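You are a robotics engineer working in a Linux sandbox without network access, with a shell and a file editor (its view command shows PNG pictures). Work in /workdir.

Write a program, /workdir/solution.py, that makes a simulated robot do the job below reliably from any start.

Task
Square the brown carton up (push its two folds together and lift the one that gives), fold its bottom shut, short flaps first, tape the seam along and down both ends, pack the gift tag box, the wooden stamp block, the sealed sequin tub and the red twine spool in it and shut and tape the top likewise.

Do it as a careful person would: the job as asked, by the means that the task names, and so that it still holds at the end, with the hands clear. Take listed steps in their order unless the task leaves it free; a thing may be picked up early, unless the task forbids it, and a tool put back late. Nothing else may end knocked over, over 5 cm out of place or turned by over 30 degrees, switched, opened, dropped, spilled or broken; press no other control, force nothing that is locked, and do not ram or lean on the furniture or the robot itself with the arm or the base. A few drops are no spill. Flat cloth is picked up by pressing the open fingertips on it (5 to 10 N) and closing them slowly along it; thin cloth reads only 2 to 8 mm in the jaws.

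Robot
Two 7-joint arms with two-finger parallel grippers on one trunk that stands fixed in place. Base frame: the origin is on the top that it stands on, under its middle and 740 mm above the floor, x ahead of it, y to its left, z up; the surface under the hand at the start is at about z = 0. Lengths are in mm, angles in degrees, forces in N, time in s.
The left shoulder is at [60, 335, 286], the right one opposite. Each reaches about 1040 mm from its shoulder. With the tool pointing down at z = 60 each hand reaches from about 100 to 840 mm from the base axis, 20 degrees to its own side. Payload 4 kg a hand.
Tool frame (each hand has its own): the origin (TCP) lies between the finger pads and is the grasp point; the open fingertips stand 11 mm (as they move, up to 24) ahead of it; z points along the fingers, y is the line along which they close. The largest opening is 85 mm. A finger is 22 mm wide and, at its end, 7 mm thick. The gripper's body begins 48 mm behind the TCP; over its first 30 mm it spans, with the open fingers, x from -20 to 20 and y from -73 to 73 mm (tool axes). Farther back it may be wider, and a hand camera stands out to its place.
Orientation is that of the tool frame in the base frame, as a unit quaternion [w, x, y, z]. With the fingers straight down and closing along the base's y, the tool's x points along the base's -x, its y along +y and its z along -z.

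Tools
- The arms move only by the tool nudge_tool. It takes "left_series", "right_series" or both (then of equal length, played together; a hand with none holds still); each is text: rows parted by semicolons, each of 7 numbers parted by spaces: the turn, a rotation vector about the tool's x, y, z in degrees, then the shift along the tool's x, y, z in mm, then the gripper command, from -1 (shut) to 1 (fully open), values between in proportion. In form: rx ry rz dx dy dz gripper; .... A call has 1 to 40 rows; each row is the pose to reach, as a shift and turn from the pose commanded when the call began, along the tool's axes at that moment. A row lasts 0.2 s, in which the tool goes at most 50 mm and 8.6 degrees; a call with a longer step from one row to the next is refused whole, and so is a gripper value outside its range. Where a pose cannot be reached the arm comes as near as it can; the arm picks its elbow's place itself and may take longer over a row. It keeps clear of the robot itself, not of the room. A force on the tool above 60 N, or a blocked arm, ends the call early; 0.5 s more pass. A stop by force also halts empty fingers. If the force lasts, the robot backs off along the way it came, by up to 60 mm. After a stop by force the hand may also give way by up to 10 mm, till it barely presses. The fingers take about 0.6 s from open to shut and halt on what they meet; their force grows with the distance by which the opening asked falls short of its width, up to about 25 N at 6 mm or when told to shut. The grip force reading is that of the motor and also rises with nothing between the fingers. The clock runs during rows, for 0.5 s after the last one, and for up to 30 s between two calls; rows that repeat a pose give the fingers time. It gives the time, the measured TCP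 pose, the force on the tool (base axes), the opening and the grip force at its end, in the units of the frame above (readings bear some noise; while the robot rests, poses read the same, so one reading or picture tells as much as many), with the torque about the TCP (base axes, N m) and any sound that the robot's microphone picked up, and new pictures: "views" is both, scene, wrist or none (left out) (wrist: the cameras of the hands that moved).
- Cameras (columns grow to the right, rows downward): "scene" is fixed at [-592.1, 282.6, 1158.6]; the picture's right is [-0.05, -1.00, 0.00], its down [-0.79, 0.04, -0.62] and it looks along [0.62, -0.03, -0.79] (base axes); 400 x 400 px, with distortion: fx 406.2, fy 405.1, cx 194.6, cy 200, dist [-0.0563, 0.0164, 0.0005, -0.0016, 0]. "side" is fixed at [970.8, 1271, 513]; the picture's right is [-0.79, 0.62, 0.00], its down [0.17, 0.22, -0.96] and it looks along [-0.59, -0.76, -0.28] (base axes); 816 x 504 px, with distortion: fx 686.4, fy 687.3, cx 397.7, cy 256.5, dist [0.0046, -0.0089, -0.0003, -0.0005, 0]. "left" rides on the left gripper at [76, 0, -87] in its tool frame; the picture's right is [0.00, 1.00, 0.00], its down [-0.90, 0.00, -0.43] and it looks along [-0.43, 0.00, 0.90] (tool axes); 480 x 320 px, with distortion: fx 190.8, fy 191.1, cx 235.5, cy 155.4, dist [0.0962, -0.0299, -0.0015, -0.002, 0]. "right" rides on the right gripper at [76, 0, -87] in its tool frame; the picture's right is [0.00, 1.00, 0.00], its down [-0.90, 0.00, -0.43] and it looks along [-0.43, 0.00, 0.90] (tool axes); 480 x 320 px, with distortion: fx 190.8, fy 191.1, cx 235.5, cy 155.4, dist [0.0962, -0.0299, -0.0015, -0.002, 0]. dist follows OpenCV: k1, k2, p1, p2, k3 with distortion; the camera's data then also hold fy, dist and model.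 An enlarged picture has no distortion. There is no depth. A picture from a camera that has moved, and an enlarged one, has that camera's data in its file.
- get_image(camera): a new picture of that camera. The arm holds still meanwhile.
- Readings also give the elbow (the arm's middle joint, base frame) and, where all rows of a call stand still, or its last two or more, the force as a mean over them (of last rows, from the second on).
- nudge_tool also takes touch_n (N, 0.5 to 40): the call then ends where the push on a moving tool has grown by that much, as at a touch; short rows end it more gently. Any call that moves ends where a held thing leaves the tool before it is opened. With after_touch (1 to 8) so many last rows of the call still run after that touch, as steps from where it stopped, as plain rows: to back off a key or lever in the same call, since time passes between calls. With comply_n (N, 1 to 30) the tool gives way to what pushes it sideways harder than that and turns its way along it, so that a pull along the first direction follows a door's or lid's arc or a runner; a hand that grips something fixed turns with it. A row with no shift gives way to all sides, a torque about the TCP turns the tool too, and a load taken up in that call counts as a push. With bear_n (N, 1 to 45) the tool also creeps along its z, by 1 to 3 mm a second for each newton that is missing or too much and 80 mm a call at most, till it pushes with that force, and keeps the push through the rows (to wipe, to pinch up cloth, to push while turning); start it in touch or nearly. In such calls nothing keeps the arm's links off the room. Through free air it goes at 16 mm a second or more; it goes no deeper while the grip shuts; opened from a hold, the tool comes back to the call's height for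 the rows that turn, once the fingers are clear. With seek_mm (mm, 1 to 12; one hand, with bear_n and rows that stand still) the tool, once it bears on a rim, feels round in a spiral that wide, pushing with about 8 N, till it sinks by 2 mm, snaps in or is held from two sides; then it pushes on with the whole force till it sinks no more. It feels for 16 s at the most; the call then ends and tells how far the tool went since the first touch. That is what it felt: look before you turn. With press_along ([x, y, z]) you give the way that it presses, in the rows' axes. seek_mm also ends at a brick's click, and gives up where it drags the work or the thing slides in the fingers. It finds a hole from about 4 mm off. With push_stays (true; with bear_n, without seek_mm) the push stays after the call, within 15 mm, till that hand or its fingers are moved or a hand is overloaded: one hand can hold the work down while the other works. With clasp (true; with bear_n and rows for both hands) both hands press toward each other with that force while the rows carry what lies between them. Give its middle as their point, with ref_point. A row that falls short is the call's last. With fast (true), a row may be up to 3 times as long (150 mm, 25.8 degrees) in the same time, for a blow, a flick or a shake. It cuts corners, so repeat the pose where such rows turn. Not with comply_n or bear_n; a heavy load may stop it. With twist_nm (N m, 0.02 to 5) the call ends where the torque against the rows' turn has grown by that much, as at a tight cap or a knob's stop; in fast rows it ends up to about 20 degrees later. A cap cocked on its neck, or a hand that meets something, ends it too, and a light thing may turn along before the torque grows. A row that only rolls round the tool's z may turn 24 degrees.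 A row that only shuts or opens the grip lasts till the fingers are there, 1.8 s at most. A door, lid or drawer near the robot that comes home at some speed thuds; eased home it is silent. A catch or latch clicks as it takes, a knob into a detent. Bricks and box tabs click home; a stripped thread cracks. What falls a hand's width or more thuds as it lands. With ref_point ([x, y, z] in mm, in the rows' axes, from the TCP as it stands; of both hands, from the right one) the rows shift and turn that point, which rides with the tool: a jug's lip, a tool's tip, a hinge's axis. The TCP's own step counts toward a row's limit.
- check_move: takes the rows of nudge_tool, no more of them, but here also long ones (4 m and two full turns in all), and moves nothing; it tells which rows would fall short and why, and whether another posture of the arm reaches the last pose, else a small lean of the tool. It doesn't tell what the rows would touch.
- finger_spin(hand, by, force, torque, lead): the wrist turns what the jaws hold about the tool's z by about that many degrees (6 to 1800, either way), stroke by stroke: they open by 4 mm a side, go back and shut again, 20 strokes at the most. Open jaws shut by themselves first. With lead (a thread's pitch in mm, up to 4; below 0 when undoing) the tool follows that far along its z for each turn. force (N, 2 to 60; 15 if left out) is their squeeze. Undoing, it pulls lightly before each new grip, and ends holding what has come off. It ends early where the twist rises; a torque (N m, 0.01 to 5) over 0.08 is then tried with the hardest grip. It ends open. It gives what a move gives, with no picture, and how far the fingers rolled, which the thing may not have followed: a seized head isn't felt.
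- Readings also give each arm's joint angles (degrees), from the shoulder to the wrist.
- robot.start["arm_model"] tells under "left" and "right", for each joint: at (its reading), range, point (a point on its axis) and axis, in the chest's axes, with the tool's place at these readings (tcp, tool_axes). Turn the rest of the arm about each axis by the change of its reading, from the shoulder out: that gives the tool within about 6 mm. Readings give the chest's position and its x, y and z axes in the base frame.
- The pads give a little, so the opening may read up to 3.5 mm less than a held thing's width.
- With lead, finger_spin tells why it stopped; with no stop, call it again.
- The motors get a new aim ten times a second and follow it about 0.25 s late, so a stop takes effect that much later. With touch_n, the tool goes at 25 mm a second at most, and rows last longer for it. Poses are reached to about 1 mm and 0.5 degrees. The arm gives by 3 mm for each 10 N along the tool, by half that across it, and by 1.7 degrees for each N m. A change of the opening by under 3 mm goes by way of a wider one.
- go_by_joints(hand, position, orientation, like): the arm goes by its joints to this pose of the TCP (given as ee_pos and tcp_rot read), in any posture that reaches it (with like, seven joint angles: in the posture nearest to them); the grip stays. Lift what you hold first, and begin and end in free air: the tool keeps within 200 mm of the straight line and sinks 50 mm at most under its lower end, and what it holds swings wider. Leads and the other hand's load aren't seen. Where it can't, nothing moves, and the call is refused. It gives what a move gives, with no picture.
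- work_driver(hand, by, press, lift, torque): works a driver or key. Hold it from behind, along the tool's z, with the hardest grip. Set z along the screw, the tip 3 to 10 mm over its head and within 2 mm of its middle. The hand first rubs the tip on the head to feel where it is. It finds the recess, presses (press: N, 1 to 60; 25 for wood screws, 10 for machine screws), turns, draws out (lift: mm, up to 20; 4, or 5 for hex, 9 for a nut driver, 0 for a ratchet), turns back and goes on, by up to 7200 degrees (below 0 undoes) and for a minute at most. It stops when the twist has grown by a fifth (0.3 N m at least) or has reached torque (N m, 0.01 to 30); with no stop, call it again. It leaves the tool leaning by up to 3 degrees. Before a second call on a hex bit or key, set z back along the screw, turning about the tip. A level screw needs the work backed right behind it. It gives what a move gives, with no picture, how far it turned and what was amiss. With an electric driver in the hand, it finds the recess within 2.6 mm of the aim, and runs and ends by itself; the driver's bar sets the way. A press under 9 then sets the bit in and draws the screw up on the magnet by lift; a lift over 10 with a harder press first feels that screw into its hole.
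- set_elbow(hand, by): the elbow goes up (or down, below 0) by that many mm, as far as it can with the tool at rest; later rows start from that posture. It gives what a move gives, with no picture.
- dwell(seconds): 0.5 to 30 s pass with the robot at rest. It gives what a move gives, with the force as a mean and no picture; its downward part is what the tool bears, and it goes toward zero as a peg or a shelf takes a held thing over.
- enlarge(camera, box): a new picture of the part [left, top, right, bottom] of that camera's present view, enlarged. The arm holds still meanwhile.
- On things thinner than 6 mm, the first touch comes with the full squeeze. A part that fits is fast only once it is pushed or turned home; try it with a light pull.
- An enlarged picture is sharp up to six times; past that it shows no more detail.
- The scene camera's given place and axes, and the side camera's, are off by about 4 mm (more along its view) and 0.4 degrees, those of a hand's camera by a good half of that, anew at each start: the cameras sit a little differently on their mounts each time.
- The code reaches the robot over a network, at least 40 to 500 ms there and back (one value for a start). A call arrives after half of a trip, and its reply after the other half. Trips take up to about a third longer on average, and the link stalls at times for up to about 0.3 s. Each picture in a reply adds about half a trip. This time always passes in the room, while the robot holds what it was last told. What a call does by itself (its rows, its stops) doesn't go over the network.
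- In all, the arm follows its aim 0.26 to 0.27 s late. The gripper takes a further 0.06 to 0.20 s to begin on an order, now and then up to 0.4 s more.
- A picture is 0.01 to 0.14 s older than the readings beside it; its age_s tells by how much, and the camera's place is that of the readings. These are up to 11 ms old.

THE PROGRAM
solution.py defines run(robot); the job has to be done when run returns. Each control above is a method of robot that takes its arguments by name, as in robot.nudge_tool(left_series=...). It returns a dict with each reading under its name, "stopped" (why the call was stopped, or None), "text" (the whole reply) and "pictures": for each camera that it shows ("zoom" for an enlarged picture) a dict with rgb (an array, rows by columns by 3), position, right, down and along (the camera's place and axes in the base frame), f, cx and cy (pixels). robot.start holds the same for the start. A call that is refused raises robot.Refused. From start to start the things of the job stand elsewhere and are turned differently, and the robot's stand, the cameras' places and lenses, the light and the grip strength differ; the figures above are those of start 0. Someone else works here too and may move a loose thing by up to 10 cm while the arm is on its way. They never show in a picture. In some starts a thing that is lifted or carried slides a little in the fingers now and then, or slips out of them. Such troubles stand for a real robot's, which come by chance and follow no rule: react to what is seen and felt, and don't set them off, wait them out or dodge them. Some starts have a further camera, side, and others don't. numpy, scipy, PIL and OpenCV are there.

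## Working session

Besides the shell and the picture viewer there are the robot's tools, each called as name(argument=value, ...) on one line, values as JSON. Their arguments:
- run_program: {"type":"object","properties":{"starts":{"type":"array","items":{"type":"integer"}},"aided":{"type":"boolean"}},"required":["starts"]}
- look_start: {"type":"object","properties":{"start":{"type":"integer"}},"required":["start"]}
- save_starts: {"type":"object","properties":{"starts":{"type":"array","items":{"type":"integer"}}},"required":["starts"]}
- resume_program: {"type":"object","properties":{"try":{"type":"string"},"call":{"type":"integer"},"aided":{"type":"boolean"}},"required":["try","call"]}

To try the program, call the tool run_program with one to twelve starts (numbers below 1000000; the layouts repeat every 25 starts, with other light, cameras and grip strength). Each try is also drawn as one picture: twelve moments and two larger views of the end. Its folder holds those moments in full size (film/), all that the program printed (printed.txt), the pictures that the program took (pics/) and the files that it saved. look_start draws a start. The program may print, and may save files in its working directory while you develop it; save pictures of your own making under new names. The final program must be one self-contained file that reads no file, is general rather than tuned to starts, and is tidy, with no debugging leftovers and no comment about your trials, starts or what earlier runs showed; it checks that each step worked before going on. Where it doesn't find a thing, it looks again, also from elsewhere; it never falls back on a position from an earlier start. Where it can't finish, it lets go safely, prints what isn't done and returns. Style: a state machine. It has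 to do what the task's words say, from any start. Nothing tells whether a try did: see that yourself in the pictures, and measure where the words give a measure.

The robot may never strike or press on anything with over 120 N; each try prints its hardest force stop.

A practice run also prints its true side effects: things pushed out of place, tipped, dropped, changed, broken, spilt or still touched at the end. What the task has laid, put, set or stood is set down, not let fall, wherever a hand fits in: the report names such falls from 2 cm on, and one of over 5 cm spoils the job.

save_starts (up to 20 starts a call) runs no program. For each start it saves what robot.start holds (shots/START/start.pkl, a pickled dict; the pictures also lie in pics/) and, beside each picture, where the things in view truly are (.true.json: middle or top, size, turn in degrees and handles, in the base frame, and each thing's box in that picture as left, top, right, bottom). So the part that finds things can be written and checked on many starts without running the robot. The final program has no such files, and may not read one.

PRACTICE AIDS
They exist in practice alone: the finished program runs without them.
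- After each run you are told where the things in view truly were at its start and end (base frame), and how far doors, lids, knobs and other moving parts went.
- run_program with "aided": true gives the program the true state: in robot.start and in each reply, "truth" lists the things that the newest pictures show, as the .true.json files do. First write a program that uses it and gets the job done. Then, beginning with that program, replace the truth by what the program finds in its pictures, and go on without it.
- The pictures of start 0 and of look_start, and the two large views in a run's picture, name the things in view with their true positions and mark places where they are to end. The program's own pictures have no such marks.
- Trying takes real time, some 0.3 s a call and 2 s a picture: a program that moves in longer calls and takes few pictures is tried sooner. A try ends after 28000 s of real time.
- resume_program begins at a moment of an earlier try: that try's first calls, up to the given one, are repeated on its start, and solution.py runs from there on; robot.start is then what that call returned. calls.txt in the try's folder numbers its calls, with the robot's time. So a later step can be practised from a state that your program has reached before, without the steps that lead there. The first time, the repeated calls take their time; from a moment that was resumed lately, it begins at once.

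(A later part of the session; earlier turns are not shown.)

```bash
cd /workdir && for s in 104 111 119 122; do echo "=== $s"; grep -E 'truth:|^== ' runs/063_start$s/log.txt | awk '/^==/{st=$2} /truth:/{print st, $0}' | sed 's/  */ /g; s/truth: carton//' | cut -c1-150 | uniq | head -24; done
```

```text
=== 104
place_flat  [215, -48, 2] yaw -123 tilt 0, left wall=2
place_flat  [495, -45, 2] yaw -130 tilt 0, left wall=2
place_flat  [576, -26, 2] yaw -133 tilt 0, left wall=2
roll  [437, -20, 2] yaw -132 tilt 0, left wall=91.5
fold_short  [421, -43, 126] yaw -136 tilt 90, front T=3.5
fold_short  [422, -43, 126] yaw -136 tilt 90, front T=2.3, left B=133.2, left wall=89.8, right B=133.3
fold_long  [422, -43, 127] yaw -136 tilt 90, front T=2.4, left B=80.7, left wall=89.5, right B=80.3
fold_long  [423, -42, 126] yaw -136 tilt 90, front T=2.6, left B=98.2, left wall=89.3, right B=98.1
fold_long  [422, -43, 126] yaw -136 tilt 90, back B=9.7, front T=2.8, left B=97.8, left wall=89.3, right B=97.8
fold_long  [423, -44, 126] yaw -136 tilt 90, back B=26.1, front T=3.5, left B=97.7, left wall=89.3, right B=97.7
fold_long  [423, -42, 126] yaw -136 tilt 90, back B=45.5, front T=2, left B=97.7, left wall=89.3, right B=97.7
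fold_long  [422, -42, 126] yaw -136 tilt 90, back B=64.1, front T=1.8, left B=97.7, left wall=89.3, right B=97.7
fold_long  [422, -42, 127] yaw -136 tilt 90, back B=90.3, back T=1.6, front T=1.8, left B=90, left wall=89.3, right B=90
fold_long  [427, -31, 126] yaw -142 tilt 90, back B=90.3, front B=90.3, front T=3.9, left B=90, left wall=92.3, right B=90
hold_seam  [428, -33, 126] yaw -140 tilt 90, back B=53.1, front B=52.8, left B=87.6, left wall=90.5, right B=87.6
tape  [425, -42, 127] yaw -138 tilt 90, back B=90.2, front B=90, left B=89.9, left wall=87.5, right B=89.9
roll  [424, -40, 126] yaw -139 tilt 90, back B=90.2, front B=90, front T=2.9, left B=89.9, left wall=87.5, right B=89.9
roll  [424, 33, 155] yaw -135 tilt 180, back B=90.1, front B=90, front T=2.9, left B=89.8, right B=89.8
pack  [421, 107, 53] yaw -136 tilt 90, back B=90, front B=89.9, front T=2.9, right B=89.7
pack  [422, 108, 53] yaw -136 tilt 90, back B=90, front B=89.9, front T=2.9, right B=89.7
fold_short  [422, 108, 53] yaw -136 tilt 90, back B=90, front B=89.9, front T=2.9, right B=89.7
fold_short  [424, 110, 52] yaw -138 tilt 90, back B=90, front B=90, front T=2.8, right B=89.7
=== 111
place_flat  [244, -21, 2] yaw -120 tilt 0, left wall=2
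place_flat  [394, 2, 2] yaw -129 tilt 0, left wall=2
place_flat  [414, 13, 2] yaw -132 tilt 0, left wall=2
roll  [399, 17, 2] yaw -132 tilt 0, left wall=91.3
fold_short  [423, -41, 127] yaw -135 tilt 90, front T=1.9
fold_short  [423, -40, 126] yaw -136 tilt 90, left B=133.5, left wall=88.5, right B=131.6
fold_long  [421, -40, 127] yaw -136 tilt 90, left B=79.9, left wall=88.5, right B=79.2
fold_long  [421, -40, 126] yaw -136 tilt 90, left B=100.2, left wall=88.5, right B=100.7
fold_long  [422, -40, 126] yaw -136 tilt 90, back B=10.2, left B=99.2, left wall=89.8, right B=100.1
fold_long  [421, -41, 126] yaw -136 tilt 90, back B=24.7, front T=1.7, left B=99.1, left wall=90.2, right B=100.1
fold_long  [421, -38, 127] yaw -136 tilt 90, back B=44.4, back T=2.3, left B=99, left wall=90.2, right B=100
fold_long  [422, -39, 126] yaw -136 tilt 90, back B=62, back T=1.9, left B=99.1, left wall=90.2, right B=100.1
fold_long  [422, -39, 127] yaw -136 tilt 90, back B=90.3, back T=1.9, left B=90, left wall=90.3, right B=90
fold_long  [429, -28, 126] yaw -142 tilt 90, back B=90.3, front B=87.3, front T=2.3, left B=90, left wall=92.4, right B=90
hold_seam  [429, -30, 127] yaw -140 tilt 90, back B=53.1, front B=50.4, left B=88, left wall=91, right B=87.9
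tape  [429, -40, 127] yaw -138 tilt 90, back B=90.2, back T=-1.6, front B=90.2, left B=89.9, left wall=87.5, right B=89.9
roll  [429, -38, 127] yaw -138 tilt 90, back B=90.2, front B=90.2, left B=89.9, left wall=87.5, right B=89.9
roll  [422, 32, 155] yaw -134 tilt 180, back B=90.1, front B=90.1, left B=89.8, right B=89.8
pack  [421, 108, 52] yaw -136 tilt 90, back B=90, front B=90.1, right B=89.8
=== 119
place_flat  [220, -60, 2] yaw -135 tilt 0, left wall=2
place_flat  [414, 2, 2] yaw -137 tilt 0, left wall=2
roll  [412, 4, 2] yaw -137 tilt 0, left wall=84.7
fold_short  [420, -42, 127] yaw -135 tilt 90, front T=1.9
fold_short  [416, -42, 126] yaw -136 tilt 90, left B=135.4, left wall=90, right B=128.2
fold_long  [417, -41, 127] yaw -136 tilt 90, left B=81.2, left wall=89.6, right B=78.3
fold_long  [416, -42, 126] yaw -136 tilt 90, left B=98, left wall=89.3, right B=98.3
fold_long  [416, -42, 126] yaw -136 tilt 90, back B=8.6, left B=97.6, left wall=89.3, right B=97.9
fold_long  [416, -43, 126] yaw -136 tilt 90, back B=23.9, front T=1.9, left B=97.6, left wall=89.3, right B=97.9
fold_long  [416, -42, 126] yaw -136 tilt 90, back B=43.2, left B=97.6, left wall=89.3, right B=97.8
fold_long  [417, -41, 126] yaw -136 tilt 90, back B=61.9, back T=1.7, left B=97.5, left wall=89.3, right B=97.8
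fold_long  [416, -40, 126] yaw -136 tilt 90, back B=90.3, back T=2.3, left B=90, left wall=89.3, right B=90
fold_long  [421, -30, 126] yaw -141 tilt 90, back B=90.3, front B=90.3, front T=1.7, left B=90, left wall=92.4, right B=90
hold_seam  [421, -33, 127] yaw -140 tilt 90, back B=53.1, back T=1.6, front B=52.6, left B=87.8, left wall=90.7, right B=87.7
tape  [422, -39, 127] yaw -139 tilt 90, back B=90.2, front B=90.2, left B=89.9, left wall=87.6, right B=89.9
roll  [421, -37, 127] yaw -139 tilt 90, back B=90.2, front B=90.2, left B=89.9, left wall=87.6, right B=89.9
roll  [423, 31, 155] yaw -135 tilt 180, back B=90.2, front B=90.2, left B=89.9, right B=89.9
pack  [424, 108, 52] yaw -134 tilt 90, back B=90.1, front B=90.1, right B=89.8
=== 122
place_flat  [175, -77, 2] yaw -135 tilt 0, left wall=2
place_flat  [508, -43, 2] yaw -131 tilt 0, left wall=2
place_flat  [591, -30, 2] yaw -136 tilt 0, left wall=2
roll  [466, -42, 2] yaw -135 tilt 0, left wall=88.3
fold_short  [424, -28, 111] yaw -134 tilt 62, front T=1.8
fold_short  [467, -19, 126] yaw -141 tilt 86, left B=23.4, left wall=89.4, right B=21.7
fold_short  [468, -20, 126] yaw -142 tilt 86, left B=138.8, left wall=89.3, right B=136.3
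fold_long  [469, -21, 126] yaw -142 tilt 86, left B=83.5, right B=82.1
fold_long  [469, -21, 126] yaw -141 tilt 86, left B=102.9, left wall=88.6, right B=102.8
fold_long  [468, -20, 127] yaw -141 tilt 86, back B=10, left B=102.7, left wall=88.8, right B=102.2
fold_long  [468, -21, 127] yaw -142 tilt 87, back B=24.2, front T=2.5, left B=102.9, left wall=89.3, right B=102.2
fold_long  [467, -21, 127] yaw -141 tilt 87, back B=42, front T=2.4, left B=103.1, left wall=89.3, right B=102.2
fold_long  [467, -18, 128] yaw -141 tilt 87, back B=65.7, left B=104.1, left wall=88.7, right B=102
fold_long  [467, -21, 128] yaw -141 tilt 87, back B=90.3, front T=2.1, left B=90, left wall=88.9, right B=90
fold_long  [483, 62, 138] yaw -167 tilt 93, back B=58.5, back T=15.3, front B=21.2, left B=88.9, left wall=92.4, right B=88.3
hold_seam  [515, 49, 129] yaw -171 tilt 88, back B=47.5, front B=8.9, left B=88.3, left wall=91.6, right B=85.2
hold_seam  [515, 49, 129] yaw -171 tilt 88, back B=47.5, back T=4.3, front B=8.9, left B=88.3, left wall=91.6, right B=85.2
```

```bash
cd /workdir && f(){ sed 's/  */ /g; s/\[ /[/g; s/ \]/]/g' | cut -c1-170; }; sed -n '/^#77 /,/^#98 /p' runs/063_start104/log.txt | grep -v ' g [lr] ' | f; echo; sed -n '/== fold_short/,/== fold_long/p' runs/063_start122/log.txt | grep -v ' g [lr] ' | f | head -30
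```

```text
#77 t200 d l [527.1 -24.3 184.4] F [22.2 -0.7 5.] w43 [-51 34 -41 102 4 75 -39] oF [-22. 1.5 -5.7] 
#77 t200 d r [332. -13.9 148.8] F [-22. 1.5 -5.7] w42 [-79 -42 -139 88 -28 42 -6] oF [22.2 -0.7 5.] 
#78 t202 n l [558.3 -24.9 137.1] F [0.4 -0.1 -1.5] w42 [-48 41 -37 100 8 71 -38] 
#78 t202 n r [338.6 -13.4 161.] F [-1.6 0.4 1.1] w42 [-82 -42 -140 84 -26 46 -7] 
#79 t206 n l [610.7 -28.1 24.7] F [-0.4 0.3 2.3] w42 [-46 56 -33 93 16 64 -37] 
#79 t206 n r [288.4 -12.4 161.1] F [-0.1 -0.4 -0.3] w42 [-75 -38 -138 94 -26 42 -8] 
#80 t208 n l [671.7 -30.1 205.7] F [0.9 -0.1 -0.7] w42 [-47 46 -35 72 10 94 -34] 
== roll at call 80, t 208
#81 t211 n l [461.2 -22.8 355.4] F [-0.5 -0.2 0.2] w85 [-55 -11 -41 104 -7 84 -31] 
 truth: carton [437, -20, 2] yaw -132 tilt 0, left wall=91.5
#84 t216 n l [605.6 -27.4 207.] F [0. 0. -0.4] w0 [-49 44 -37 81 6 93 4] 
#86 t224 n r [272.1 5.2 190.8] F [0.8 1.2 0.7] w0 [-78 -27 -156 106 24 26 130] 
#87 t226 n r [271.8 -10.7 207.7] F [0. -0.3 0.4] w0 [-81 -24 -162 109 35 23 154] 
#88 t228 n l [595. -26. 97.] F [0.4 0.8 0.4] w0 [-58 62 -59 89 27 82 -13] 
#88 t228 n r [283.5 -12.2 97.1] F [-0.4 0.8 0.] w0 [-75 -40 -150 113 38 3 144] 
#89 t230 n l [575.2 -28.8 98.] F [1.1 -0.7 0.] w0 [-59 61 -59 94 26 79 -15] 
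#89 t230 n r [302.9 -13.4 98.9] F [-0.4 0.8 -1.1] w0 [-79 -40 -154 110 39 5 146] 
#90 t231 n l [574.1 -27.2 97.8] F [4.9 -1.2 0.9] w0 [-59 60 -59 94 26 79 -15] 
#90 t231 n r [303.8 -14.1 98.3] F [-5.4 0.4 2.7] w0 [-78 -40 -153 110 39 6 145] 
#91 t232 n l [573.7 -27. 97.9] F [6.4 -0.5 0.8] w0 [-59 60 -59 94 26 79 -15] 
#91 t232 n r [304. -13.9 98.2] F [-7.1 -0.1 3.4] w0 [-78 -40 -153 110 39 6 145] 
gap -5.4189716918002135 6.790024205681793
#92 t238 n l [553. 23. 187.7] F [7.7 0.6 0.9] w0 [-34 38 -22 90 -5 84 -131] 
#92 t238 n r [286.4 22.8 185.8] F [-8.1 -0.4 -0.2] w0 [-64 -32 -131 110 -18 18 62] 
squeeze 7.845680200317657
#93 t240 n l [553.3 24.1 164.1] F [10.8 1.1 2.7] w0 [-33 40 -21 91 -4 81 -131] 
#93 t240 n r [287. 22.7 161.7] F [-11.1 0.9 4.3] w0 [-67 -34 -135 112 -20 13 63] 
#94 t242 n l [573.8 24.5 143.3] F [0.3 -0.4 0.] w0 [-32 44 -20 87 -4 81 -129] 
#94 t242 n r [266.1 24. 143.5] F [-0.4 -0.3 -0.4] w0 [-65 -35 -136 117 -21 8 62] 
#95 t244 n l [592.8 21.8 255.8] F [0.6 1.1 0.4] w0 [-34 38 -21 76 -5 99 -132] 
#95 t244 n r [246.4 25. 255.4] F [0.3 -0.1 0.3] w0 [-48 -25 -116 110 -10 27 55] 
== fold_short at call 95, t 244
#96 t246 n l [421.4 44.6 454.5] F [-0.3 0. 0.3] w85 [-18 -4 -27 83 -2 101 -153] 
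 truth: carton [421, -43, 126] yaw -136 tilt 90, front T=3.5
#99 t252 n l [574.5 36.9 309.8] F [0.2 -0.6 0.2] w0 [-41 35 -40 74 2 101 -43] 
#100 t256 n r [263.4 30.2 309.8] F [-0.5 0.9 -0.5] w0 [-71 -16 -144 97 9 44 143] 
#101 t263 n l [497.9 34. 167.5] F [0. 0.7 1.5] w0 [-40 37 -40 102 3 72 -44] 
#101 t263 n r [341. 31.5 168.7] F [2.2 0.6 3.2] w0 [-87 -33 -153 101 -1 22 151] 
 truth: carton [422, -43, 126] yaw -136 tilt 90, front T=2.3, left B=133.2, left wall=89.8, right B=133.3
#103 t272 d l [498.7 33.9 166.1] F [-3. 1.6 2.6] w0 [-40 37 -40 102 3 72 -44] oF [0.4 -0.3 3.1] 
#103 t272 d r [340.7 31.4 167.8] F [0.4 -0.3 3.1] w0 [-87 -33 -153 101 -1 22 151] oF [-3. 1.6 2.6] 
#104 t274 n l [590.9 35.9 284.2] F [0.6 -0.1 0.7] w0 [-40 37 -40 74 4 99 -42] 
#104 t274 n r [248.3 30.7 287.2] F [0.2 -0.4 -0.2] w0 [-68 -16 -142 102 10 40 140] 
== fold_long at call 104, t 274
#105 t277 n l [394.8 32.8 454.4] F [0.4 -0.4 0.7] w85 [-38 -10 -42 86 -7 102 -49] 
 truth: carton [422, -43, 127] yaw -136 tilt 90, front T=2.4, left B=80.7, left wall=89.5, right B=80.3
#108 t283 n l [421.2 2.5 291.] F [-0.3 -0.7 -0.1] w85 [-22 -2 -34 112 3 76 -146] 
#110 t286 n l [420. 1.1 229.3] F [0.2 0.5 0.] w85 [-4 2 -19 121 6 64 -151] 
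#111 t288 n l [422.5 4.5 177.8] F [0.7 -0.6 1.8] w85 [-3 8 -18 126 8 53 -155] 
 truth: carton [423, -42, 126] yaw -136 tilt 90, front T=2.6, left B=98.2, left wall=89.3, right B=98.1
#113 t292 n r [452. 173.1 398.5] F [0.5 0.5 1.3] w0 [-79 -23 -126 103 42 0 143] 
#115 t296 n r [483. 195.6 421.7] F [-0.3 -0.8 0.2] w0 [-85 -25 -125 100 68 -7 120] 
#117 t301 n r [341.7 115.5 318.2] F [0.8 0.2 0.] w0 [-99 -35 -125 70 137 -85 104] 
#119 t304 n r [342.1 115.3 287.9] F [-0.8 0.7 -0.6] w0 [-94 -40 -114 74 128 -86 112] 
#120 t305 n r [340.8 115.8 276.5] F [0.1 -0.6 1.2] w0 [-94 -41 -114 76 127 -84 113] stopped in row 1 (right hand): touch
#121 t307 n r [340.8 116. 276.] F [-1.3 -1.3 6.7] w0 [-94 -41 -114 76 127 -84 113] 
#122 t308 n r [340.5 116.1 275.8] F [-2.5 -0.4 8.9] w0 [-94 -41 -114 76 127 -84 113] 
#123 t310 n r [340.5 116.4 275.7] F [-3.3 -0.5 12.6] w0 [-94 -40 -114 77 127 -84 113] 
sink -8.250280702519653
#124 t312 n r [340.8 102.9 275.1] F [-3. 1.9 12.] w0 [-93 -41 -114 76 127 -84 112] 
 truth: carton [422, -43, 126] yaw -136 tilt 90, back B=9.7, front T=2.8, left B=97.8, left wall=89.3, right B=97.8
#126 t315 n r [341.3 81.4 268.8] F [-3. -0.5 12.5] w0 [-91 -42 -114 76 126 -83 110] 
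 truth: carton [423, -44, 126] yaw -136 tilt 90, back B=26.1, front T=3.5, left B=97.7, left wall=89.3, right B=97.7
#128 t319 n r [342. 63.1 254.4] F [0.2 -2.8 9.] w0 [-89 -43 -114 76 124 -82 110] 
 truth: carton [423, -42, 126] yaw -136 tilt 90, back B=45.5, front T=2, left B=97.7, left wall=89.3, right B=97.7
#130 t322 n r [342.6 67.1 228.5] F [0.6 0.6 4.7] w0 [-89 -45 -115 79 123 -79 112] 
 truth: carton [422, -42, 126] yaw -136 tilt 90, back B=64.1, front T=1.8, left B=97.7, left wall=89.3, right B=97.7
#132 t324 n l [421.2 4.9 291.4] F [-0.1 -0.6 -0.1] w85 [-4 -2 -17 112 4 76 -148] oF [0.2 -0.1 4.8] 
#133 t326 n r [342.5 60.7 209.5] F [0.7 -0.7 6.8] w0 [-89 -46 -117 81 122 -76 113] 
#134 t327 n r [342.6 60.6 207.] F [-0.6 -1. 6.4] w0 [-89 -46 -117 81 122 -76 113] 
#135 t329 n r [342.5 60.4 204.] F [-2. 0.8 7.9] w0 [-89 -46 -117 81 122 -76 113] 
#136 t330 n r [342.4 60.5 204.] F [1.2 -0.5 10.1] w0 [-89 -46 -117 81 122 -76 113] 
 truth: carton [422, -42, 127] yaw -136 tilt 90, back B=90.3, back T=1.6, front T=1.8, left B=90, left wall=89.3, right B=90
#138 t335 n l [428.4 -76.4 301.1] F [0.4 0.1 -0.4] w0 [-22 3 1 111 -9 90 -20] oF [0.5 -1.1 9.2] 
#139 t340 n l [425.1 12.3 207.8] F [-0.7 -1.3 5.8] w0 [-13 15 -4 116 -14 71 -28] oF [2.2 1.1 8.3] 
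#140 t342 n l [425.1 12.3 207.8] F [-2.5 0.8 5.2] w0 [-13 15 -4 116 -14 71 -28] oF [2.6 0.6 8.5] 
#141 t343 n l [425. 12.4 206.8] F [-2.1 -0.1 5.4] w0 [-13 15 -4 116 -14 70 -28] oF [2.8 -0.1 7.9] 
#142 t345 n l [425.3 11.9 205.4] F [-2.5 0.7 5.1] w0 [-13 15 -4 116 -14 70 -28] oF [3.5 -0.2 8.6] 
#143 t346 n l [425.3 12.2 204.7] F [-2.9 -0.5 9.4] w0 [-13 16 -4 116 -14 70 -28] oF [2.8 0.6 9.3] 
 truth: carton [427, -31, 126] yaw -142 tilt 90, back B=90.3, front B=90.3, front T=3.9, left B=90, left wall=92.3, right B=90
#145 t353 d l [425.5 12.2 204.7] F [-2.5 -0.3 8.7] w0 [-13 16 -4 116 -14 70 -28] oF [2.5 -1.1 8.4] 
#145 t353 d r [343.7 61.9 203.7] F [2.5 -1.1 8.4] w0 [-89 -46 -117 81 122 -76 113] oF [-2.5 -0.3 8.7] 
#146 t355 n l [476.9 -13.9 301.1] F [0.1 0.3 -0.2] w0 [-18 12 0 100 -11 91 -25] 
#146 t355 n r [290.7 86.3 297.3] F [-0.5 -0.2 0.2] w0 [-84 -35 -110 82 131 -83 110] 
== take_gun at call 146, t 355
#147 t363 n l [-192.8 -127.8 221.3] F [-0.7 1. 0.3] w52 [9 -76 -82 85 -32 76 -66] 
#150 t368 n l [-190.6 -94.4 142.] F [-0.8 -0.1 -0.5] w52 [5 -96 -69 91 -56 81 -52] 
#152 t371 n l [-190.7 -94.7 79.2] F [0.4 -0.5 -0.5] w52 [7 -95 -83 92 -51 70 -62] 
#153 t373 n l [-189.6 -96.9 32.5] F [-0.4 -0.1 -0.8] w52 [8 -98 -86 92 -55 69 -65] 
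#154 t375 n l [-189.4 -96.7 32.3] F [0.2 0.1 0.3] w22 [7 -98 -86 91 -55 69 -65] 
#155 t378 n l [-186.5 -96.7 191.9] F [0.4 1.1 0.2] w22 [7 -84 -76 90 -43 75 -57] 
== hold_seam at call 155, t 378
#156 t382 n r [391.3 44.7 374.9] F [0.1 -0.3 0.1] w85 [-90 -48 -100 47 122 -98 26] 
 truth: carton [428, -33, 126] yaw -140 tilt 90, back B=53.1, front B=52.8, left B=87.6, left wall=90.5, right B=87.6
tilt 0
#158 t386 n r [243. 110.4 433.1] F [0.2 0.2 0.4] w85 [-69 -41 -74 68 130 -106 -39] 
#159 t387 n r [230. 121.2 430.] F [-0.1 -0.2 0.9] w85 [-68 -40 -73 70 133 -106 -46] 
#160 t388 n r [216.1 129.1 426.5] F [0.4 -0.9 0.5] w85 [-66 -40 -72 73 134 -106 -52] 
#161 t390 n r [189.4 148. 421.7] F [0.4 -0.2 -0.1] w85 [-64 -39 -70 77 138 -106 -64] 
#162 t391 n r [159. 161.8 416.4] F [0.6 -0.7 0.1] w85 [-61 -38 -67 81 141 -107 -76] 
#163 t392 n r [128.8 177. 408.7] F [-0.2 1.9 -0.1] w85 [-58 -38 -63 86 144 -107 -87] 
#164 t394 n r [114.6 181.7 403.7] F [0.3 -0.1 0.4] w85 [-58 -39 -60 88 144 -109 -91] 
#165 t395 n r [98.4 187.5 401.1] F [-0.8 0.2 0.] w85 [-56 -38 -60 90 146 -108 -98] 
#166 t396 n r [95.7 188.4 399.7] F [-0.6 0.4 0.3] w85 [-56 -38 -59 90 146 -109 -98] 
#167 t404 n l [135.3 15.3 343.2] F [-1.3 0.6 0.3] w22 [-11 -79 -31 124 -37 78 -140] 
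#169 t412 n r [468.4 51.6 294.] F [-0.1 0.1 -0.1] w85 [-112 -53 -130 37 124 -93 26] 
#171 t414 n r [468. 51.6 248.6] F [-0.6 -1.2 0.1] w85 [-110 -53 -132 46 124 -86 31] 
#172 t418 n r [466.9 53.4 207.9] F [1.1 0.1 6.6] w32 [-108 -55 -132 52 123 -80 35] 
#173 t421 n r [468.5 53.8 198.2] F [1.3 -0.1 22.5] w36 [-108 -55 -132 54 122 -79 37] 
== tape at call 173, t 421
#174 t422 n l [154.3 17.4 294.6] F [-0.4 0.6 0.5] w22 [-11 -83 -32 132 -41 74 -136] oF [0.6 1.1 23.8] 
#175 t424 n l [162.6 18. 294.6] F [-0.8 -0.1 1.] w22 [-11 -82 -31 134 -41 73 -134] oF [0.9 0.4 22.6] heard: rip | stopped in row 1 (left hand): touch heard: rip | stopped
#176 t426 n l [166. 18.3 295.1] F [-5.7 -1. 0.4] w22 [-11 -80 -31 134 -41 72 -134] oF [0.5 0.2 22.1] 
#177 t427 n l [167.8 18.7 294.5] F [-6.8 -1. 0.1] w22 [-11 -80 -30 135 -41 72 -133] oF [1.3 0.2 22.3] 
wall -127.76976436827177 -118.92177436155274
#178 t432 n l [202.4 23.3 371.2] F [0.3 0. -0.4] w22 [-11 -66 -21 127 -34 73 -130] oF [0.1 -0.3 23.] heard: rip, rip
#179 t433 n l [202.4 23.2 368.9] F [-0.9 0.2 2.8] w22 [-11 -66 -21 127 -34 72 -131] oF [0.9 1.3 22.9] 
#180 t435 n l [201.9 23.1 366.9] F [-0.6 -0.6 5.6] w22 [-11 -67 -22 128 -34 72 -130] oF [-0.1 0.1 22.3] 
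#181 t436 n l [202.2 23. 365.6] F [-1.3 0.6 6.6] w22 [-11 -67 -22 128 -34 72 -130] oF [1.5 1.5 22.9] 
#182 t438 n l [201.9 22.8 365.3] F [-1.3 0.1 7.4] w22 [-11 -67 -22 128 -34 72 -130] oF [1.4 0.7 22.9] 
#183 t439 n l [201.6 22.7 364.7] F [-0.6 -0.1 7.3] w22 [-11 -67 -22 128 -34 72 -130] oF [0.9 0.8 22.6] 
#184 t441 n l [201.5 22.6 364.4] F [-1.3 0.8 7.6] w22 [-11 -67 -22 128 -34 72 -130] oF [0.6 0.5 22.7] 
#185 t445 n l [288.6 28.9 385.] F [-1.1 0.4 13.6] w22 [-6 -48 -5 129 -31 67 -120] oF [1. -0.6 22.8] heard: rip, rip
top 2.2285714285714278 ['rip', 'rip', 'rip', 'rip', 'rip']
#186 t446 n r [466. 58.8 206.4] F [1.1 3.5 6.] w36 [-108 -55 -130 52 122 -81 39] stopped in row 3 (right hand): the held thing left the tool
#187 t449 n r [462.9 109.3 227.] F [0.1 0. 0.3] w34 [-122 -56 -141 43 124 -92 97] 
#188 t451 n r [462.9 109.4 226.7] F [0.1 0.1 -0.9] w0 [-122 -56 -141 43 124 -92 97] 
#189 t452 n r [463.6 112.6 204.8] F [-2.3 0.5 7.] w0 [-121 -56 -140 47 122 -89 100] 
#190 t455 n r [463.6 112.9 204.4] F [-7.1 1. 23.6] w0 [-121 -56 -140 48 122 -89 101] 
#191 t458 n l [390.5 38.7 395.2] F [-1. 0. 14.2] w22 [-1 -28 15 122 -31 69 -107] oF [-7.1 0.2 23.8] heard: rip, rip
#192 t461 s l [390.7 38.9 395.1] F [-0.7 -0.4 12.4] w22 [49 -40 30 122 0 57 -150] oF [-6.9 0.3 23.9] 
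#193 t468 n l [635.5 60.9 363.] F [-1.1 -0.9 10.3] w22 [107 -56 100 74 -1 91 -144] oF [-6. -0.8 23.7] heard: rip, rip, rip
#194 t472 n l [672.7 63.2 333.3] F [0.6 -0.1 -0.4] w22 [113 -62 105 65 0 97 -146] oF [-6.2 0.6 23.3] 
#195 t474 n l [668.1 62.5 333.5] F [4. 0.9 0.] w22 [111 -61 104 67 0 95 -145] oF [-5.5 -0.1 24.] heard: rip
#196 t476 n l [664.4 61.9 333.9] F [6.4 1. 0.7] w22 [110 -61 104 69 0 94 -145] oF [-6.3 0.2 23.6] 
#197 t477 n l [662.5 62.2 335.3] F [8.8 1.1 0.7] w22 [110 -60 104 69 0 93 -145] oF [-6.4 -0.3 23.8] 
far 103.76857265317432 ['rip', 'rip', 'rip', 'rip', 'rip', 'rip', 'rip', 'rip', 'rip', 'rip', 'rip']
#198 t480 n l [661.7 61.1 297.1] F [8.7 0.4 1.8] w22 [109 -63 105 73 2 89 -142] oF [-6.4 0.2 23.7] heard: rip
['rip', 'rip', 'rip', 'rip', 'rip', 'rip', 'rip', 'rip', 'rip', 'rip', 'rip', 'rip']
#199 t482 n l [615. 58.5 325.7] F [8.7 1.1 0.6] w22 [98 -52 96 90 4 75 -138] oF [-5.9 0. 24.2] heard: snap
['rip', 'rip', 'rip', 'rip', 'rip', 'rip', 'rip', 'rip', 'rip', 'rip', 'rip', 'rip', 'snap']
#200 t484 n l [685. 65.3 417.7] F [0.6 1. -0.2] w22 [113 -53 101 57 1 100 -144] oF [-5.9 -0.9 23.3] 
['rip', 'rip', 'rip', 'rip', 'rip', 'rip', 'rip', 'rip', 'rip', 'rip', 'rip', 'rip', 'snap']
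 truth: carton [425, -42, 127] yaw -138 tilt 90, back B=90.2, front B=90, left B=89.9, left wall=87.5, right B=89.9
#202 t487 n r [394.1 105.2 266.7] F [-0.7 -0.3 0.2] w0 [-114 -45 -136 62 126 -90 103] 
== put_gun_down at call 202, t 487
#203 t497 n l [-120.6 -410.5 169.6] F [-0.3 -0.4 0.8] w22 [-15 -44 151 86 46 86 -141] 
#204 t500 n l [-196.2 -142.9 188.6] F [0.1 -0.4 0.2] w22 [-44 -44 152 90 59 88 -143] 
#205 t501 n l [-187. -95.8 190.7] F [-0.1 0.2 0.] w22 [-48 -44 154 92 60 87 -144] 
#206 t504 n l [-187.1 -95.6 45.2] F [1.1 0.5 0.3] w22 [-46 -59 157 94 67 78 -157] 
#207 t505 n l [-189.8 -97.2 31.1] F [0. 0.4 0.8] w22 [-45 -61 158 94 68 77 -159] stopped in row 1 (left hand): touch
#208 t507 n l [-189.8 -96.4 30.4] F [-0.4 0.1 0.5] w53 [-45 -61 158 94 68 77 -159] 
#209 t508 n l [-189.2 -93.5 142.4] F [-0.6 -0.1 0.] w53 [-48 -49 154 94 63 84 -148] 
== roll at call 209, t 508
#210 t512 n r [132.5 20.4 321.5] F [-1. 0. -0.3] w0 [-58 -23 -119 86 160 -83 75] 
#212 t523 n l [592.6 -176.8 330.9] F [0.6 -0.1 -0.3] w86 [77 -42 69 100 38 100 -49] 
#213 t526 n l [419.1 21.3 376.2] F [0.5 -0.6 0.4] w86 [114 -37 53 102 30 101 -23] 
 truth: carton [424, -40, 126] yaw -139 tilt 90, back B=90.2, front B=90, front T=2.9, left B=89.9, left wall=87.5, right B=89.9
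#216 t531 n l [583.8 48.2 256.8] F [-0.1 -0.4 -0.1] w0 [129 -54 110 75 20 103 -18] 
#217 t535 n r [369.3 -54. 391.3] F [-0.1 -0.2 -0.8] w0 [-54 -28 -110 104 83 -19 105] 
#219 t538 n r [325.1 -22. 335.3] F [-0.2 0.5 1.] w0 [-82 -15 -161 107 60 18 133] 
#221 t542 n r [247.9 26.6 257.8] F [0.1 0.6 0.3] w0 [-77 -16 -158 110 33 32 153] 
#222 t543 n l [568.2 49.9 145.8] F [-0.1 0.8 -0.1] w0 [129 -61 114 86 26 89 -19] 
#222 t543 n r [258.6 28.2 146.1] F [-0.3 -1. -0.1] w0 [-73 -31 -149 116 38 13 142] 
#223 t545 n l [552.9 44.2 146.3] F [1.2 -0.4 0.5] w0 [127 -60 113 91 26 86 -20] 
#223 t545 n r [281.3 25.2 145.7] F [-0.6 0.5 0.3] w0 [-77 -32 -153 113 37 14 144] 
#224 t546 n l [551.1 46.4 147.2] F [5.2 0.6 -1.] w0 [127 -60 113 91 26 86 -21] 
#224 t546 n r [280.8 26.8 145.3] F [-4.3 -0.4 1.1] w0 [-77 -32 -152 113 37 13 144] 
#225 t547 n l [550.4 46.5 147.7] F [8.8 0.4 -0.1] w0 [127 -59 113 91 26 86 -21] 
#225 t547 n r [280.9 26.7 145.4] F [-7.6 0.4 -0.1] w0 [-77 -32 -152 113 37 13 144] 
gap -5.603297257377348 8.18245793343702
#226 t553 n l [552.7 23.5 188.3] F [9.7 0.8 -0.1] w0 [138 -39 149 91 0 84 -134] 
#226 t553 n r [286.8 22.3 186.6] F [-9.8 -1.1 -0.3] w0 [-65 -32 -132 110 -18 17 62] 
squeeze 9.7984262618726
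#227 t555 n l [554.2 24.3 113.4] F [10.3 -0.4 0.5] w0 [140 -46 151 94 3 74 -133] 
#227 t555 n r [288. 22.7 113.4] F [-8.8 3. 5.8] w0 [-73 -38 -143 115 -22 4 64] 
#228 t558 n l [574. 23.7 94.7] F [1.2 0.2 0.9] w0 [138 -51 148 91 7 75 -135] 
#228 t558 n r [266.6 23.9 94.4] F [0.1 0.3 -0.5] w0 [-72 -39 -145 119 -23 -1 63] 
#229 t560 n l [593.5 26.2 205.9] F [0.3 -0.3 0.2] w0 [137 -43 145 81 4 92 -136] 
#229 t560 n r [246.1 25.7 207.4] F [0.7 -0.1 -0.7] w0 [-52 -29 -122 115 -16 19 60] 
== roll at call 229, t 560
#230 t562 n l [423.3 42.8 355.5] F [0.8 0.4 -0.2] w85 [142 9 140 103 -5 83 -143] 
 truth: carton [424, 33, 155] yaw -135 tilt 180, back B=90.1, front B=90, front T=2.9, left B=89.8, right B=89.8
#233 t570 n l [587.7 33.3 207.8] F [-0.7 -0.1 0.8] w0 [126 -54 114 82 20 95 -16] 
#234 t574 n r [253.2 29.9 208.6] F [0.4 -0.1 0.7] w0 [-77 -21 -155 114 34 21 154] 
#236 t578 n l [576.9 33.1 96.9] F [0.1 -0.8 -0.9] w0 [127 -63 119 90 27 81 -17] 
#236 t578 n r [266.2 33.1 97.3] F [0.4 0.1 -0.9] w0 [-72 -38 -144 120 24 -1 157] 
#237 t580 n l [554.9 32.7 97.4] F [2.1 -0.2 -0.8] w0 [126 -61 120 94 26 78 -18] 
#237 t580 n r [282.8 33.6 97.6] F [-2.4 0.6 -0.3] w0 [-76 -39 -146 118 25 -1 157] 
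#238 t581 n l [553.9 33. 97.5] F [5.9 -0.4 -0.4] w0 [126 -61 119 94 26 78 -19] 
#238 t581 n r [283.5 33.6 97.5] F [-6.9 0.1 0.9] w0 [-76 -39 -146 118 25 0 157] 
#239 t582 n l [553.9 33.2 98.6] F [7.4 0.1 -0.8] w0 [126 -61 119 95 26 78 -19] 
#239 t582 n r [283.7 33.2 97.5] F [-8.6 0.3 -0.1] w0 [-76 -39 -146 117 25 0 157] 
gap -4.68664863476206 8.025661966467315
#240 t588 n l [550.8 23.8 187.9] F [10. -0.8 -1.5] w0 [139 -39 150 91 0 84 -134] 
#240 t588 n r [284.5 24.2 185.] F [-9.9 0.3 -0.5] w0 [-62 -33 -128 111 -26 17 70] 
squeeze 9.97020561473032
#241 t591 n l [551.7 25. 87.1] F [7.3 -0.1 0.7] w0 [139 -50 148 96 7 71 -136] 
#241 t591 n r [285.7 24.2 85.6] F [-7.5 0. 0.3] w0 [-76 -41 -148 116 -31 -1 72] 
#242 t593 n l [572. 23.4 67.7] F [-0.6 0. -0.5] w0 [139 -53 149 92 8 72 -135] 
#242 t593 n r [264.9 24.6 68.3] F [0.2 0.6 0.5] w0 [-76 -42 -151 120 -31 -7 70] 
#243 t595 n l [592.8 24.7 183.1] F [0.4 -0.3 0.5] w0 [137 -45 146 83 4 88 -135] 
#243 t595 n r [246.4 23.7 182.3] F [0.4 -0.1 0.3] w0 [-54 -33 -122 116 -29 16 70] 
== pack at call 243, t 595
#244 t598 n l [425.3 43.1 377.3] F [0.4 0.1 0.6] w85 [137 9 138 99 -6 88 -142] 
 truth: carton [421, 107, 53] yaw -136 tilt 90, back B=90, front B=89.9, front T=2.9, right B=89.7
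#246 t600 n l [425.1 123.7 416.4] F [0.6 0.1 0.7] w85 [140 6 125 90 0 84 -154] 
#248 t605 n l [500.6 391.9 200.8] F [0. -0.8 0.5] w85 [46 58 64 53 -49 92 -143] 
#251 t612 n l [499.6 365.4 139.9] F [-0.1 -1.4 0.4] w77 [22 54 14 55 -23 82 -50] 
#253 t614 n l [498.4 366. 84.5] F [0.6 0.8 0.2] w77 [22 57 13 58 -24 76 -48] 
#254 t617 n l [499.9 366.4 32.2] F [-1. -0.6 3.3] w77 [22 61 12 59 -24 71 -47] 
#255 t619 n l [499.1 366.3 30.8] F [-0.4 -0.6 2.5] w53 [22 61 12 60 -25 70 -47] 
width 53.0
#256 t621 n l [499.7 367.2 140.4] F [-0.1 0. -1.2] w53 [22 54 13 54 -23 83 -51] 
#257 t624 n l [454.2 250.9 179.3] F [1. 0.6 -0.1] w53 [12 41 1 76 -19 82 -4] 
#259 t629 n l [413.2 119.5 245.9] F [-0.8 0.5 -0.1] w53 [-19 20 -46 101 8 72 41] 
#261 t634 n l [449.8 30.8 233.6] F [0.7 0.3 -1.9] w53 [-54 32 -106 125 48 74 63] 
#263 t639 n l [468.6 30.5 53.3] F [-0.4 -0.8 -0.7] w53 [-30 62 -81 141 86 76 28] 
#264 t641 n l [468.5 30.8 34.3] F [-1.3 0.1 0.8] w53 [-29 64 -77 142 90 76 25] stopped in row 1 (left hand): touch
set True 0.29999999999999716
#265 t643 n l [468.6 30.8 34.3] F [-0.1 0.5 0.5] w66 [-29 64 -77 142 90 76 25] 
#266 t646 n l [449.8 31.6 237.3] F [0.8 -0.6 -0.6] w66 [-46 44 -112 124 53 88 52] 
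== pack at call 266, t 646
#267 t648 n l [441.3 31. 375.7] F [-0.9 -0.6 0.4] w85 [-57 41 -121 97 35 103 74] 
 truth: carton [422, 108, 53] yaw -136 tilt 90, back B=90, front B=89.9, front T=2.9, right B=89.7
#270 t652 n l [589.2 202.5 190.7] F [-0.5 -0.2 0.] w85 [-30 55 -77 83 54 84 88] 
#272 t654 n l [558.7 200.5 139.2] F [0.6 -0.1 0.] w74 [-24 52 -72 103 70 72 74] 
#274 t656 n l [560.2 201.6 83.7] F [-0.6 -0.1 -0.1] w74 [-23 57 -68 106 76 67 69] 
#275 t659 n l [560.7 200.7 28.6] F [-0.1 0.4 0.7] w74 [-21 62 -63 108 83 64 63] 
#276 t661 n l [561. 201. 28.9] F [0.4 -0.4 -1.3] w52 [-21 62 -63 108 83 64 64] 
width 52.1
#277 t663 n l [562.1 203.4 138.9] F [-0.1 0.1 0.3] w52 [-25 52 -72 103 69 72 75] 
#278 t666 n l [452.5 28.9 234.8] F [-0.1 0.6 0.] w52 [-55 31 -106 125 48 74 64] 
#280 t671 n l [479.3 32. 85.9] F [-0.3 0.1 -0.6] w52 [-36 54 -83 138 79 72 37] 
#281 t673 n l [477.7 31.5 63.7] F [-0.7 0. 0.6] w52 [-33 58 -80 140 84 72 33] stopped in row 1 (left hand): touch
set True -1.2999999999999972
#282 t674 n l [477.8 31.6 63.7] F [-0.7 0.1 0.] w65 [-33 58 -80 140 84 72 33] 
#283 t677 n l [455.7 33.2 234.2] F [0.1 0.3 0.1] w65 [-48 42 -110 124 53 85 55] 
== pack at call 283, t 677
#284 t679 n l [441. 29.6 376.2] F [0.1 -0.1 0.2] w85 [-56 41 -121 98 35 104 73] 
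 truth: carton [422, 108, 53] yaw -136 tilt 90, back B=90, front B=89.9, front T=2.9, right B=89.7
#287 t683 n l [494.2 198.6 218.9] F [0.3 -0.3 -0.6] w85 [-27 48 -80 92 48 81 78] 
#290 t691 n l [467.9 197.2 153.1] F [0.2 -0.6 0.5] w66 [-14 52 -54 82 26 82 -50] 
#292 t692 n l [467.3 195.4 95.4] F [-0.7 0.1 -0.2] w66 [-15 56 -53 85 30 75 -51] 
#293 t696 n l [468.4 195.7 42.5] F [-0.4 0.1 0.2] w66 [-13 61 -49 86 32 70 -51] 
#294 t698 n l [468.4 195.9 42.8] F [-0.6 0.9 2.7] w43 [-13 61 -49 86 32 70 -51] 
width 43.1
#295 t700 n l [467.6 198.5 152.] F [0. -0.1 -0.7] w43 [-15 52 -55 81 27 82 -50] 
#296 t702 n l [372.7 28.9 246.8] F [-0.2 0.2 -1.2] w43 [-57 16 -70 116 -3 70 -56] 
#298 t708 n l [338.2 30.6 65.2] F [1.1 0.5 -0.8] w43 [-21 34 -37 135 5 28 -62] 
#299 t710 n l [338.5 28.9 46.5] F [0.3 -0.3 0.2] w43 [-18 37 -34 136 7 24 -63] stopped in row 1 (left hand): touch
set True 0.5
#300 t712 n l [338.4 29.6 46.5] F [0.6 -0.7 0.2] w56 [-19 37 -34 136 7 23 -63] 
#301 t714 n l [370.5 30. 246.5] F [0. -0.6 0.3] w56 [-42 9 -49 116 -10 71 -48] 
== pack at call 301, t 714
#302 t716 n l [401.1 32.5 376.8] F [1.1 0.1 -0.3] w85 [-46 -12 -48 100 -8 88 -45] 
 truth: carton [422, 108, 53] yaw -136 tilt 90, back B=90, front B=89.9, front T=2.9, right B=89.7
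#304 t719 n l [469.1 278.5 228.8] F [0. 0. 0.5] w85 [-3 38 -46 79 27 74 -88] 
#307 t723 n l [496.5 281.1 158.4] F [0.5 -0.4 0.1] w67 [-2 44 -32 77 13 68 -67] 
#309 t725 n l [498.7 281.9 102.8] F [0.1 0.1 1.] w67 [-1 48 -30 79 15 63 -67] 
#310 t728 n l [498.6 282.5 48.3] F [0.3 0.1 0.6] w67 [0 53 -29 81 17 56 -68] 
#311 t730 n l [498.5 282.4 48.7] F [0.7 -0.4 -0.5] w45 [0 53 -28 82 17 56 -68] 
width 44.8
#312 t732 n l [497.9 280.6 157.7] F [0.4 -0.3 0.1] w45 [-2 44 -32 76 14 70 -67] 
#313 t735 n l [398.8 28.7 252.2] F [-0.1 -0.6 -0.3] w45 [-29 2 -36 117 -7 68 -47] 
#315 t740 n l [387.9 29.8 71.1] F [0.1 -0.4 -0.6] w45 [-3 25 -14 136 -5 26 -50] 
#316 t742 n l [386.8 30.4 51.8] F [0.2 0.2 0.2] w45 [-2 28 -13 137 -5 22 -50] stopped in row 1 (left hand): touch
set True -0.20000000000000284
#317 t744 n l [386.8 30.4 51.7] F [-0.2 -0.2 -0.2] w58 [-2 28 -13 137 -5 22 -50] 
#318 t747 n l [401.8 28.6 254.2] F [-0.9 0.5 -0.6] w58 [-8 1 -13 117 -8 68 -46] 
== pack at call 318, t 747
== fold_short at call 318, t 747
#319 t749 n l [398. 30.5 376.9] F [-0.8 0.1 1.4] w85 [-5 -8 -17 101 -2 87 -56] 
 truth: carton [422, 108, 53] yaw -136 tilt 90, back B=90, front B=89.9, front T=2.9, right B=89.7
#321 t752 n l [577.9 35.6 233.8] F [0.2 -1.1 0.8] w0 [-23 33 -8 83 -10 91 -26] 
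#322 t756 n r [264.1 28.8 235.3] F [0.3 -0.1 0.3] w0 [-73 -21 -146 106 8 31 141] 
#323 t761 n l [554.4 47.6 139.6] F [0.8 -0.7 0.3] w0 [-20 31 -7 103 -11 62 -26] stopped in row 23 (right hand): the arm was blocked
#323 t761 n r [291.2 37.5 134.] F [-0.6 0.6 0.1] w0 [-87 -34 -157 102 2 28 148] 
fold_short: stopped in row 23 (right hand): the arm was blocked
#324 t762 n l [554.7 46.2 200.7] F [-0.8 -1.1 0.2] w0 [-20 26 -7 98 -11 72 -27] 
#325 t764 n r [291.8 36.3 194.8] F [1.2 -0.2 -1.2] w0 [-86 -28 -155 98 3 38 148] 
== fold_short at call 325, t 764
#326 t766 n l [400.9 32.2 375.6] F [-0.2 -0.2 0.4] w85 [-4 -8 -16 101 -2 87 -57] 
 truth: carton [424, 110, 52] yaw -138 tilt 90, back B=90, front B=90, front T=2.8, right B=89.7
#329 t770 n l [579.7 40.7 235.6] F [0. 0.4 -0.5] w0 [-26 34 -14 81 -6 92 -28] 
#331 t773 n r [269.1 25.2 235.8] F [0.4 -0.1 -0.8] w0 [-74 -22 -147 104 10 33 137] 
#332 t777 n l [559.7 42.6 174.5] F [1.6 1.1 1.2] w0 [-20 32 -6 95 -10 75 -25] stopped in row 17 (right hand): the force on the tool passed its limit at 64 N (the readings
#332 t777 n r [297.6 19.9 172.] F [-3.7 0.4 0.8] w0 [-83 -30 -154 103 5 26 142] 
fold_short: stopped in row 17 (right hand): the force on the tool passed its limit at 64 N (the readings are from after the stop)
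#333 t779 n l [558.9 41. 235.6] F [0.3 -0.8 0.4] w0 [-20 27 -6 90 -10 84 -26] 
#334 t780 n r [299.7 20.2 232.] F [-0.3 -0.4 -0.9] w0 [-82 -25 -153 98 6 36 143] 
Given up. Done: ['bottom', 'gift tag box', 'wooden stamp block', 'sealed sequin tub', 'red twine spool']
== over at call 334, t 780 fold_short

== fold_short at call 140, t 283
#141 t285 n l [423.9 44.5 452.] F [0.1 0. 0.3] w85 [-8 -4 -18 84 -1 100 -153] 
 truth: carton [424, -28, 111] yaw -134 tilt 62, front T=1.8
#144 t290 n l [573.3 45.7 310.5] F [0.5 1.2 0.1] w0 [-36 33 -32 74 -3 101 -42] 
#146 t296 n r [263. 51.4 309.4] F [0.4 -0.8 -0.8] w0 [-71 -14 -142 100 8 42 148] 
#147 t300 n l [527.3 51. 244.8] F [4.3 0.1 5.8] w0 [-40 32 -37 91 -4 84 -43] stopped in row 20 (left hand): the force on the tool passed its limit at 65 N (the readings a
#147 t300 n r [315.9 49.4 240.8] F [-5.4 -0.1 5.] w0 [-82 -24 -146 101 -2 31 157] 
fold_short: stopped in row 20 (left hand): the force on the tool passed its limit at 65 N (the readings are from after the stop)
#148 t302 n l [524. 50.7 301.3] F [0. -0.1 0.3] w0 [-40 28 -37 85 -6 93 -44] 
#149 t303 n r [316.6 48.4 298.7] F [-0.5 0.8 0.3] w0 [-80 -20 -145 94 -1 41 157] 
== fold_short at call 149, t 303
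#150 t305 n l [398.7 51.1 452.4] F [-0.2 -0.2 0.1] w85 [-32 -6 -42 84 -4 101 -58] 
 truth: carton [467, -19, 126] yaw -141 tilt 86, left B=23.4, left wall=89.4, right B=21.7
#152 t307 n l [613.2 72.5 307.9] F [1.1 -0.7 -0.8] w0 [-33 43 -39 60 6 108 -42] 
#154 t310 n r [304.3 41.9 308.9] F [0.9 0.4 0.8] w0 [-73 -22 -140 92 3 45 145] 
#155 t317 n l [536.3 66.5 166.1] F [-1.6 -0.8 3.7] w0 [-30 40 -30 91 2 78 -38] 
#155 t317 n r [381.1 49.9 169.] F [0.3 0.4 3.2] w0 [-88 -38 -148 93 -8 27 155] 
 truth: carton [468, -20, 126] yaw -142 tilt 86, left B=138.8, left wall=89.3, right B=136.3
#157 t325 d l [536.3 66.6 165.5] F [-0.8 -0.6 2.6] w0 [-30 40 -30 91 2 78 -38] oF [0.8 0.6 2.3] 
#157 t325 d r [380.7 49.8 168.5] F [0.8 0.6 2.3] w0 [-88 -38 -148 93 -8 27 155] oF [-0.8 -0.6 2.6] 
#158 t328 n l [626.9 75.7 284.5] F [1.6 -0.3 -0.9] w0 [-29 43 -30 60 2 106 -37] 
#158 t328 n r [289.1 39.8 286.] F [0.6 0.1 0.3] w0 [-70 -22 -137 96 2 42 145] 
== fold_long at call 158, t 328
```

```bash
cd /workdir && f(){ sed 's/  */ /g; s/\[ /[/g; s/ \]/]/g; s/stopped in row/row/' | cut -c1-170; }; grep -B4 -A2 'out of reach' runs/063_start119/log.txt | f; echo; grep -B5 -A1 '^place_flat: ' runs/063_start122/log.txt | f | head -9; for s in 106 123; do echo "== $s"; sed -n '/== place_flat/,$p' runs/063_start$s/log.txt | grep -E 'truth|^place|F \[[^]]* (9|1[01])\.[0-9]*\]' | f | head -26; done
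```

```text
 truth: carton [421, -37, 127] yaw -139 tilt 90, back B=90.2, front B=90.2, left B=89.9, left wall=87.6, right B=89.9
#189 t410 n l [580.2 54.7 255.9] F [-0.3 -0.3 -0.1] w0 [130 -53 111 76 19 102 -18] 
#190 t414 n r [353.9 -117.9 435.1] F [-0.1 0.8 0.] w0 [-51 -27 -113 100 76 -18 99] 
#191 t416 g r [354.8 -117.8 433.8] F [0.2 0.2 1.] w0 [-60 -21 -129 101 69 -10 111] 
#192 t417 n r [354.8 -117.8 433.7] F [0.5 0.4 0.4] w0 [-60 -21 -129 101 69 -10 111] right hand out of reach, approached as far as the arm can: row 1 (row 1: the arm would
roll: a pose is out of reach
#193 t418 n l [579.5 53.5 317.5] F [-0.1 0.1 -0.3] w0 [129 -53 102 69 20 111 -24] 
#194 t420 n r [354.8 -117.1 494.7] F [-0.5 -0.2 0.8] w0 [-53 -20 -118 92 117 -16 62] 

#41 t86 n l [465. 54.9 371.1] F [0.1 0.4 -1.4] w85 [-18 3 -29 92 4 88 -54] 
#42 t88 g l [464.2 54.8 369.9] F [0.8 -0.3 -0.6] w85 [-41 6 -56 92 7 89 -57] 
#43 t92 n l [688.4 -263.9 401.8] F [0. -0.3 0.7] w85 [-82 18 -40 71 12 94 -1] 
#44 t93 g l [689.8 -262.8 400.1] F [-0.1 0. -0.6] w85 [-93 25 -64 71 23 97 -11] 
#45 t98 n r [235. 196.3 254.9] F [-0.1 -0.5 -0.1] w85 [-54 -23 -100 114 -18 38 -112] row 16 (right hand): the force on the tool passed its limit at 71 N (the readings are
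place_flat: row 16 (right hand): the force on the tool passed its limit at 71 N (the readings are from after the stop)
#46 t100 n l [689.5 -264.5 460.4] F [-0.4 0.8 0.3] w85 [-88 25 -62 58 23 108 -9] 
== 106
 truth: carton [25, 209, 2] yaw -100 tilt 0, left wall=2
#34 t90 n r [39.8 197.8 21.1] F [-0.6 -0.1 10.3] w86 [-93 -36 -141 144 -74 23 99] 
#35 t96 n r [441.1 23.9 17.7] F [-4. 1.9 9.6] w88 [-100 -75 -125 43 -53 79 0] 
 truth: left wall=2
#53 t126 n r [341.1 49.4 23.] F [-5.2 1.1 9.9] w86 [-92 -61 -134 76 -46 61 29] 
#54 t128 n r [357.9 26.2 22.8] F [-3.4 2.5 9.5] w86 [-91 -65 -130 69 -49 67 6] 
 truth: left wall=2
#65 t148 n r [343.9 48.9 23.2] F [-4.6 1.1 10.1] w86 [-92 -62 -133 75 -47 63 29] 
#66 t150 n r [357.7 27.2 22.5] F [-1.2 3.6 11.4] w86 [-90 -65 -129 69 -50 67 7] 
 truth: left wall=2
#77 t170 n r [342.4 47.2 23.] F [-4.9 2.3 10.8] w86 [-91 -62 -132 76 -47 63 29] 
#78 t173 n r [357.9 27.6 22.4] F [-1.8 2.2 10.1] w86 [-90 -66 -128 69 -50 68 6] 
 truth: left wall=2
#89 t193 n r [343.2 47.9 22.9] F [-4.7 1.3 11.2] w86 [-91 -62 -132 75 -47 63 29] 
#90 t195 n r [358.1 25.9 22.4] F [-2.1 3. 10.8] w87 [-90 -66 -128 69 -50 68 7] 
 truth: left wall=2
#101 t216 n r [342.7 48.6 22.7] F [-4.4 1.7 11.7] w86 [-91 -62 -131 75 -49 64 30] 
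#102 t218 n r [358.9 25.7 22.3] F [-2. 2.7 9.7] w86 [-90 -66 -127 69 -51 68 8] 
 truth: left wall=2
#113 t239 n r [342.2 47.4 22.8] F [-4.1 -1.1 10.2] w86 [-91 -62 -133 75 -47 63 29] 
#114 t242 n r [358.9 25.3 21.6] F [-2.3 2.2 11.3] w87 [-90 -66 -128 68 -50 68 7] 
 truth: left wall=2
#126 t264 n r [359.8 26.2 21.9] F [-2.1 2. 9.5] w86 [-90 -66 -128 68 -50 68 7] 
 truth: left wall=2
#141 t290 n r [358.2 25.3 16.7] F [-4.4 0.7 9.4] w85 [-92 -64 -134 69 -46 64 5] 
 truth: left wall=2
== 123
 truth: carton [-7, 221, 2] yaw -84 tilt 0, left wall=2
#30 t84 n l [-44.4 267.4 23.1] F [3.1 -2.7 11.3] w86 [51 70 -64 80 64 69 142] 
 truth: carton [72, 102, 2] yaw -92 tilt 0, left wall=2
#49 t138 n l [-45.3 211.6 21.6] F [1.3 -3. 10.5] w86 [93 48 15 92 -17 42 -158] 
 truth: carton [103, 76, 2] yaw -96 tilt 0, left wall=2
place_flat: no hand can slide it
 truth: carton [103, 76, 2] yaw -96 tilt 0, left wall=2
place_flat: no hand can slide it
```

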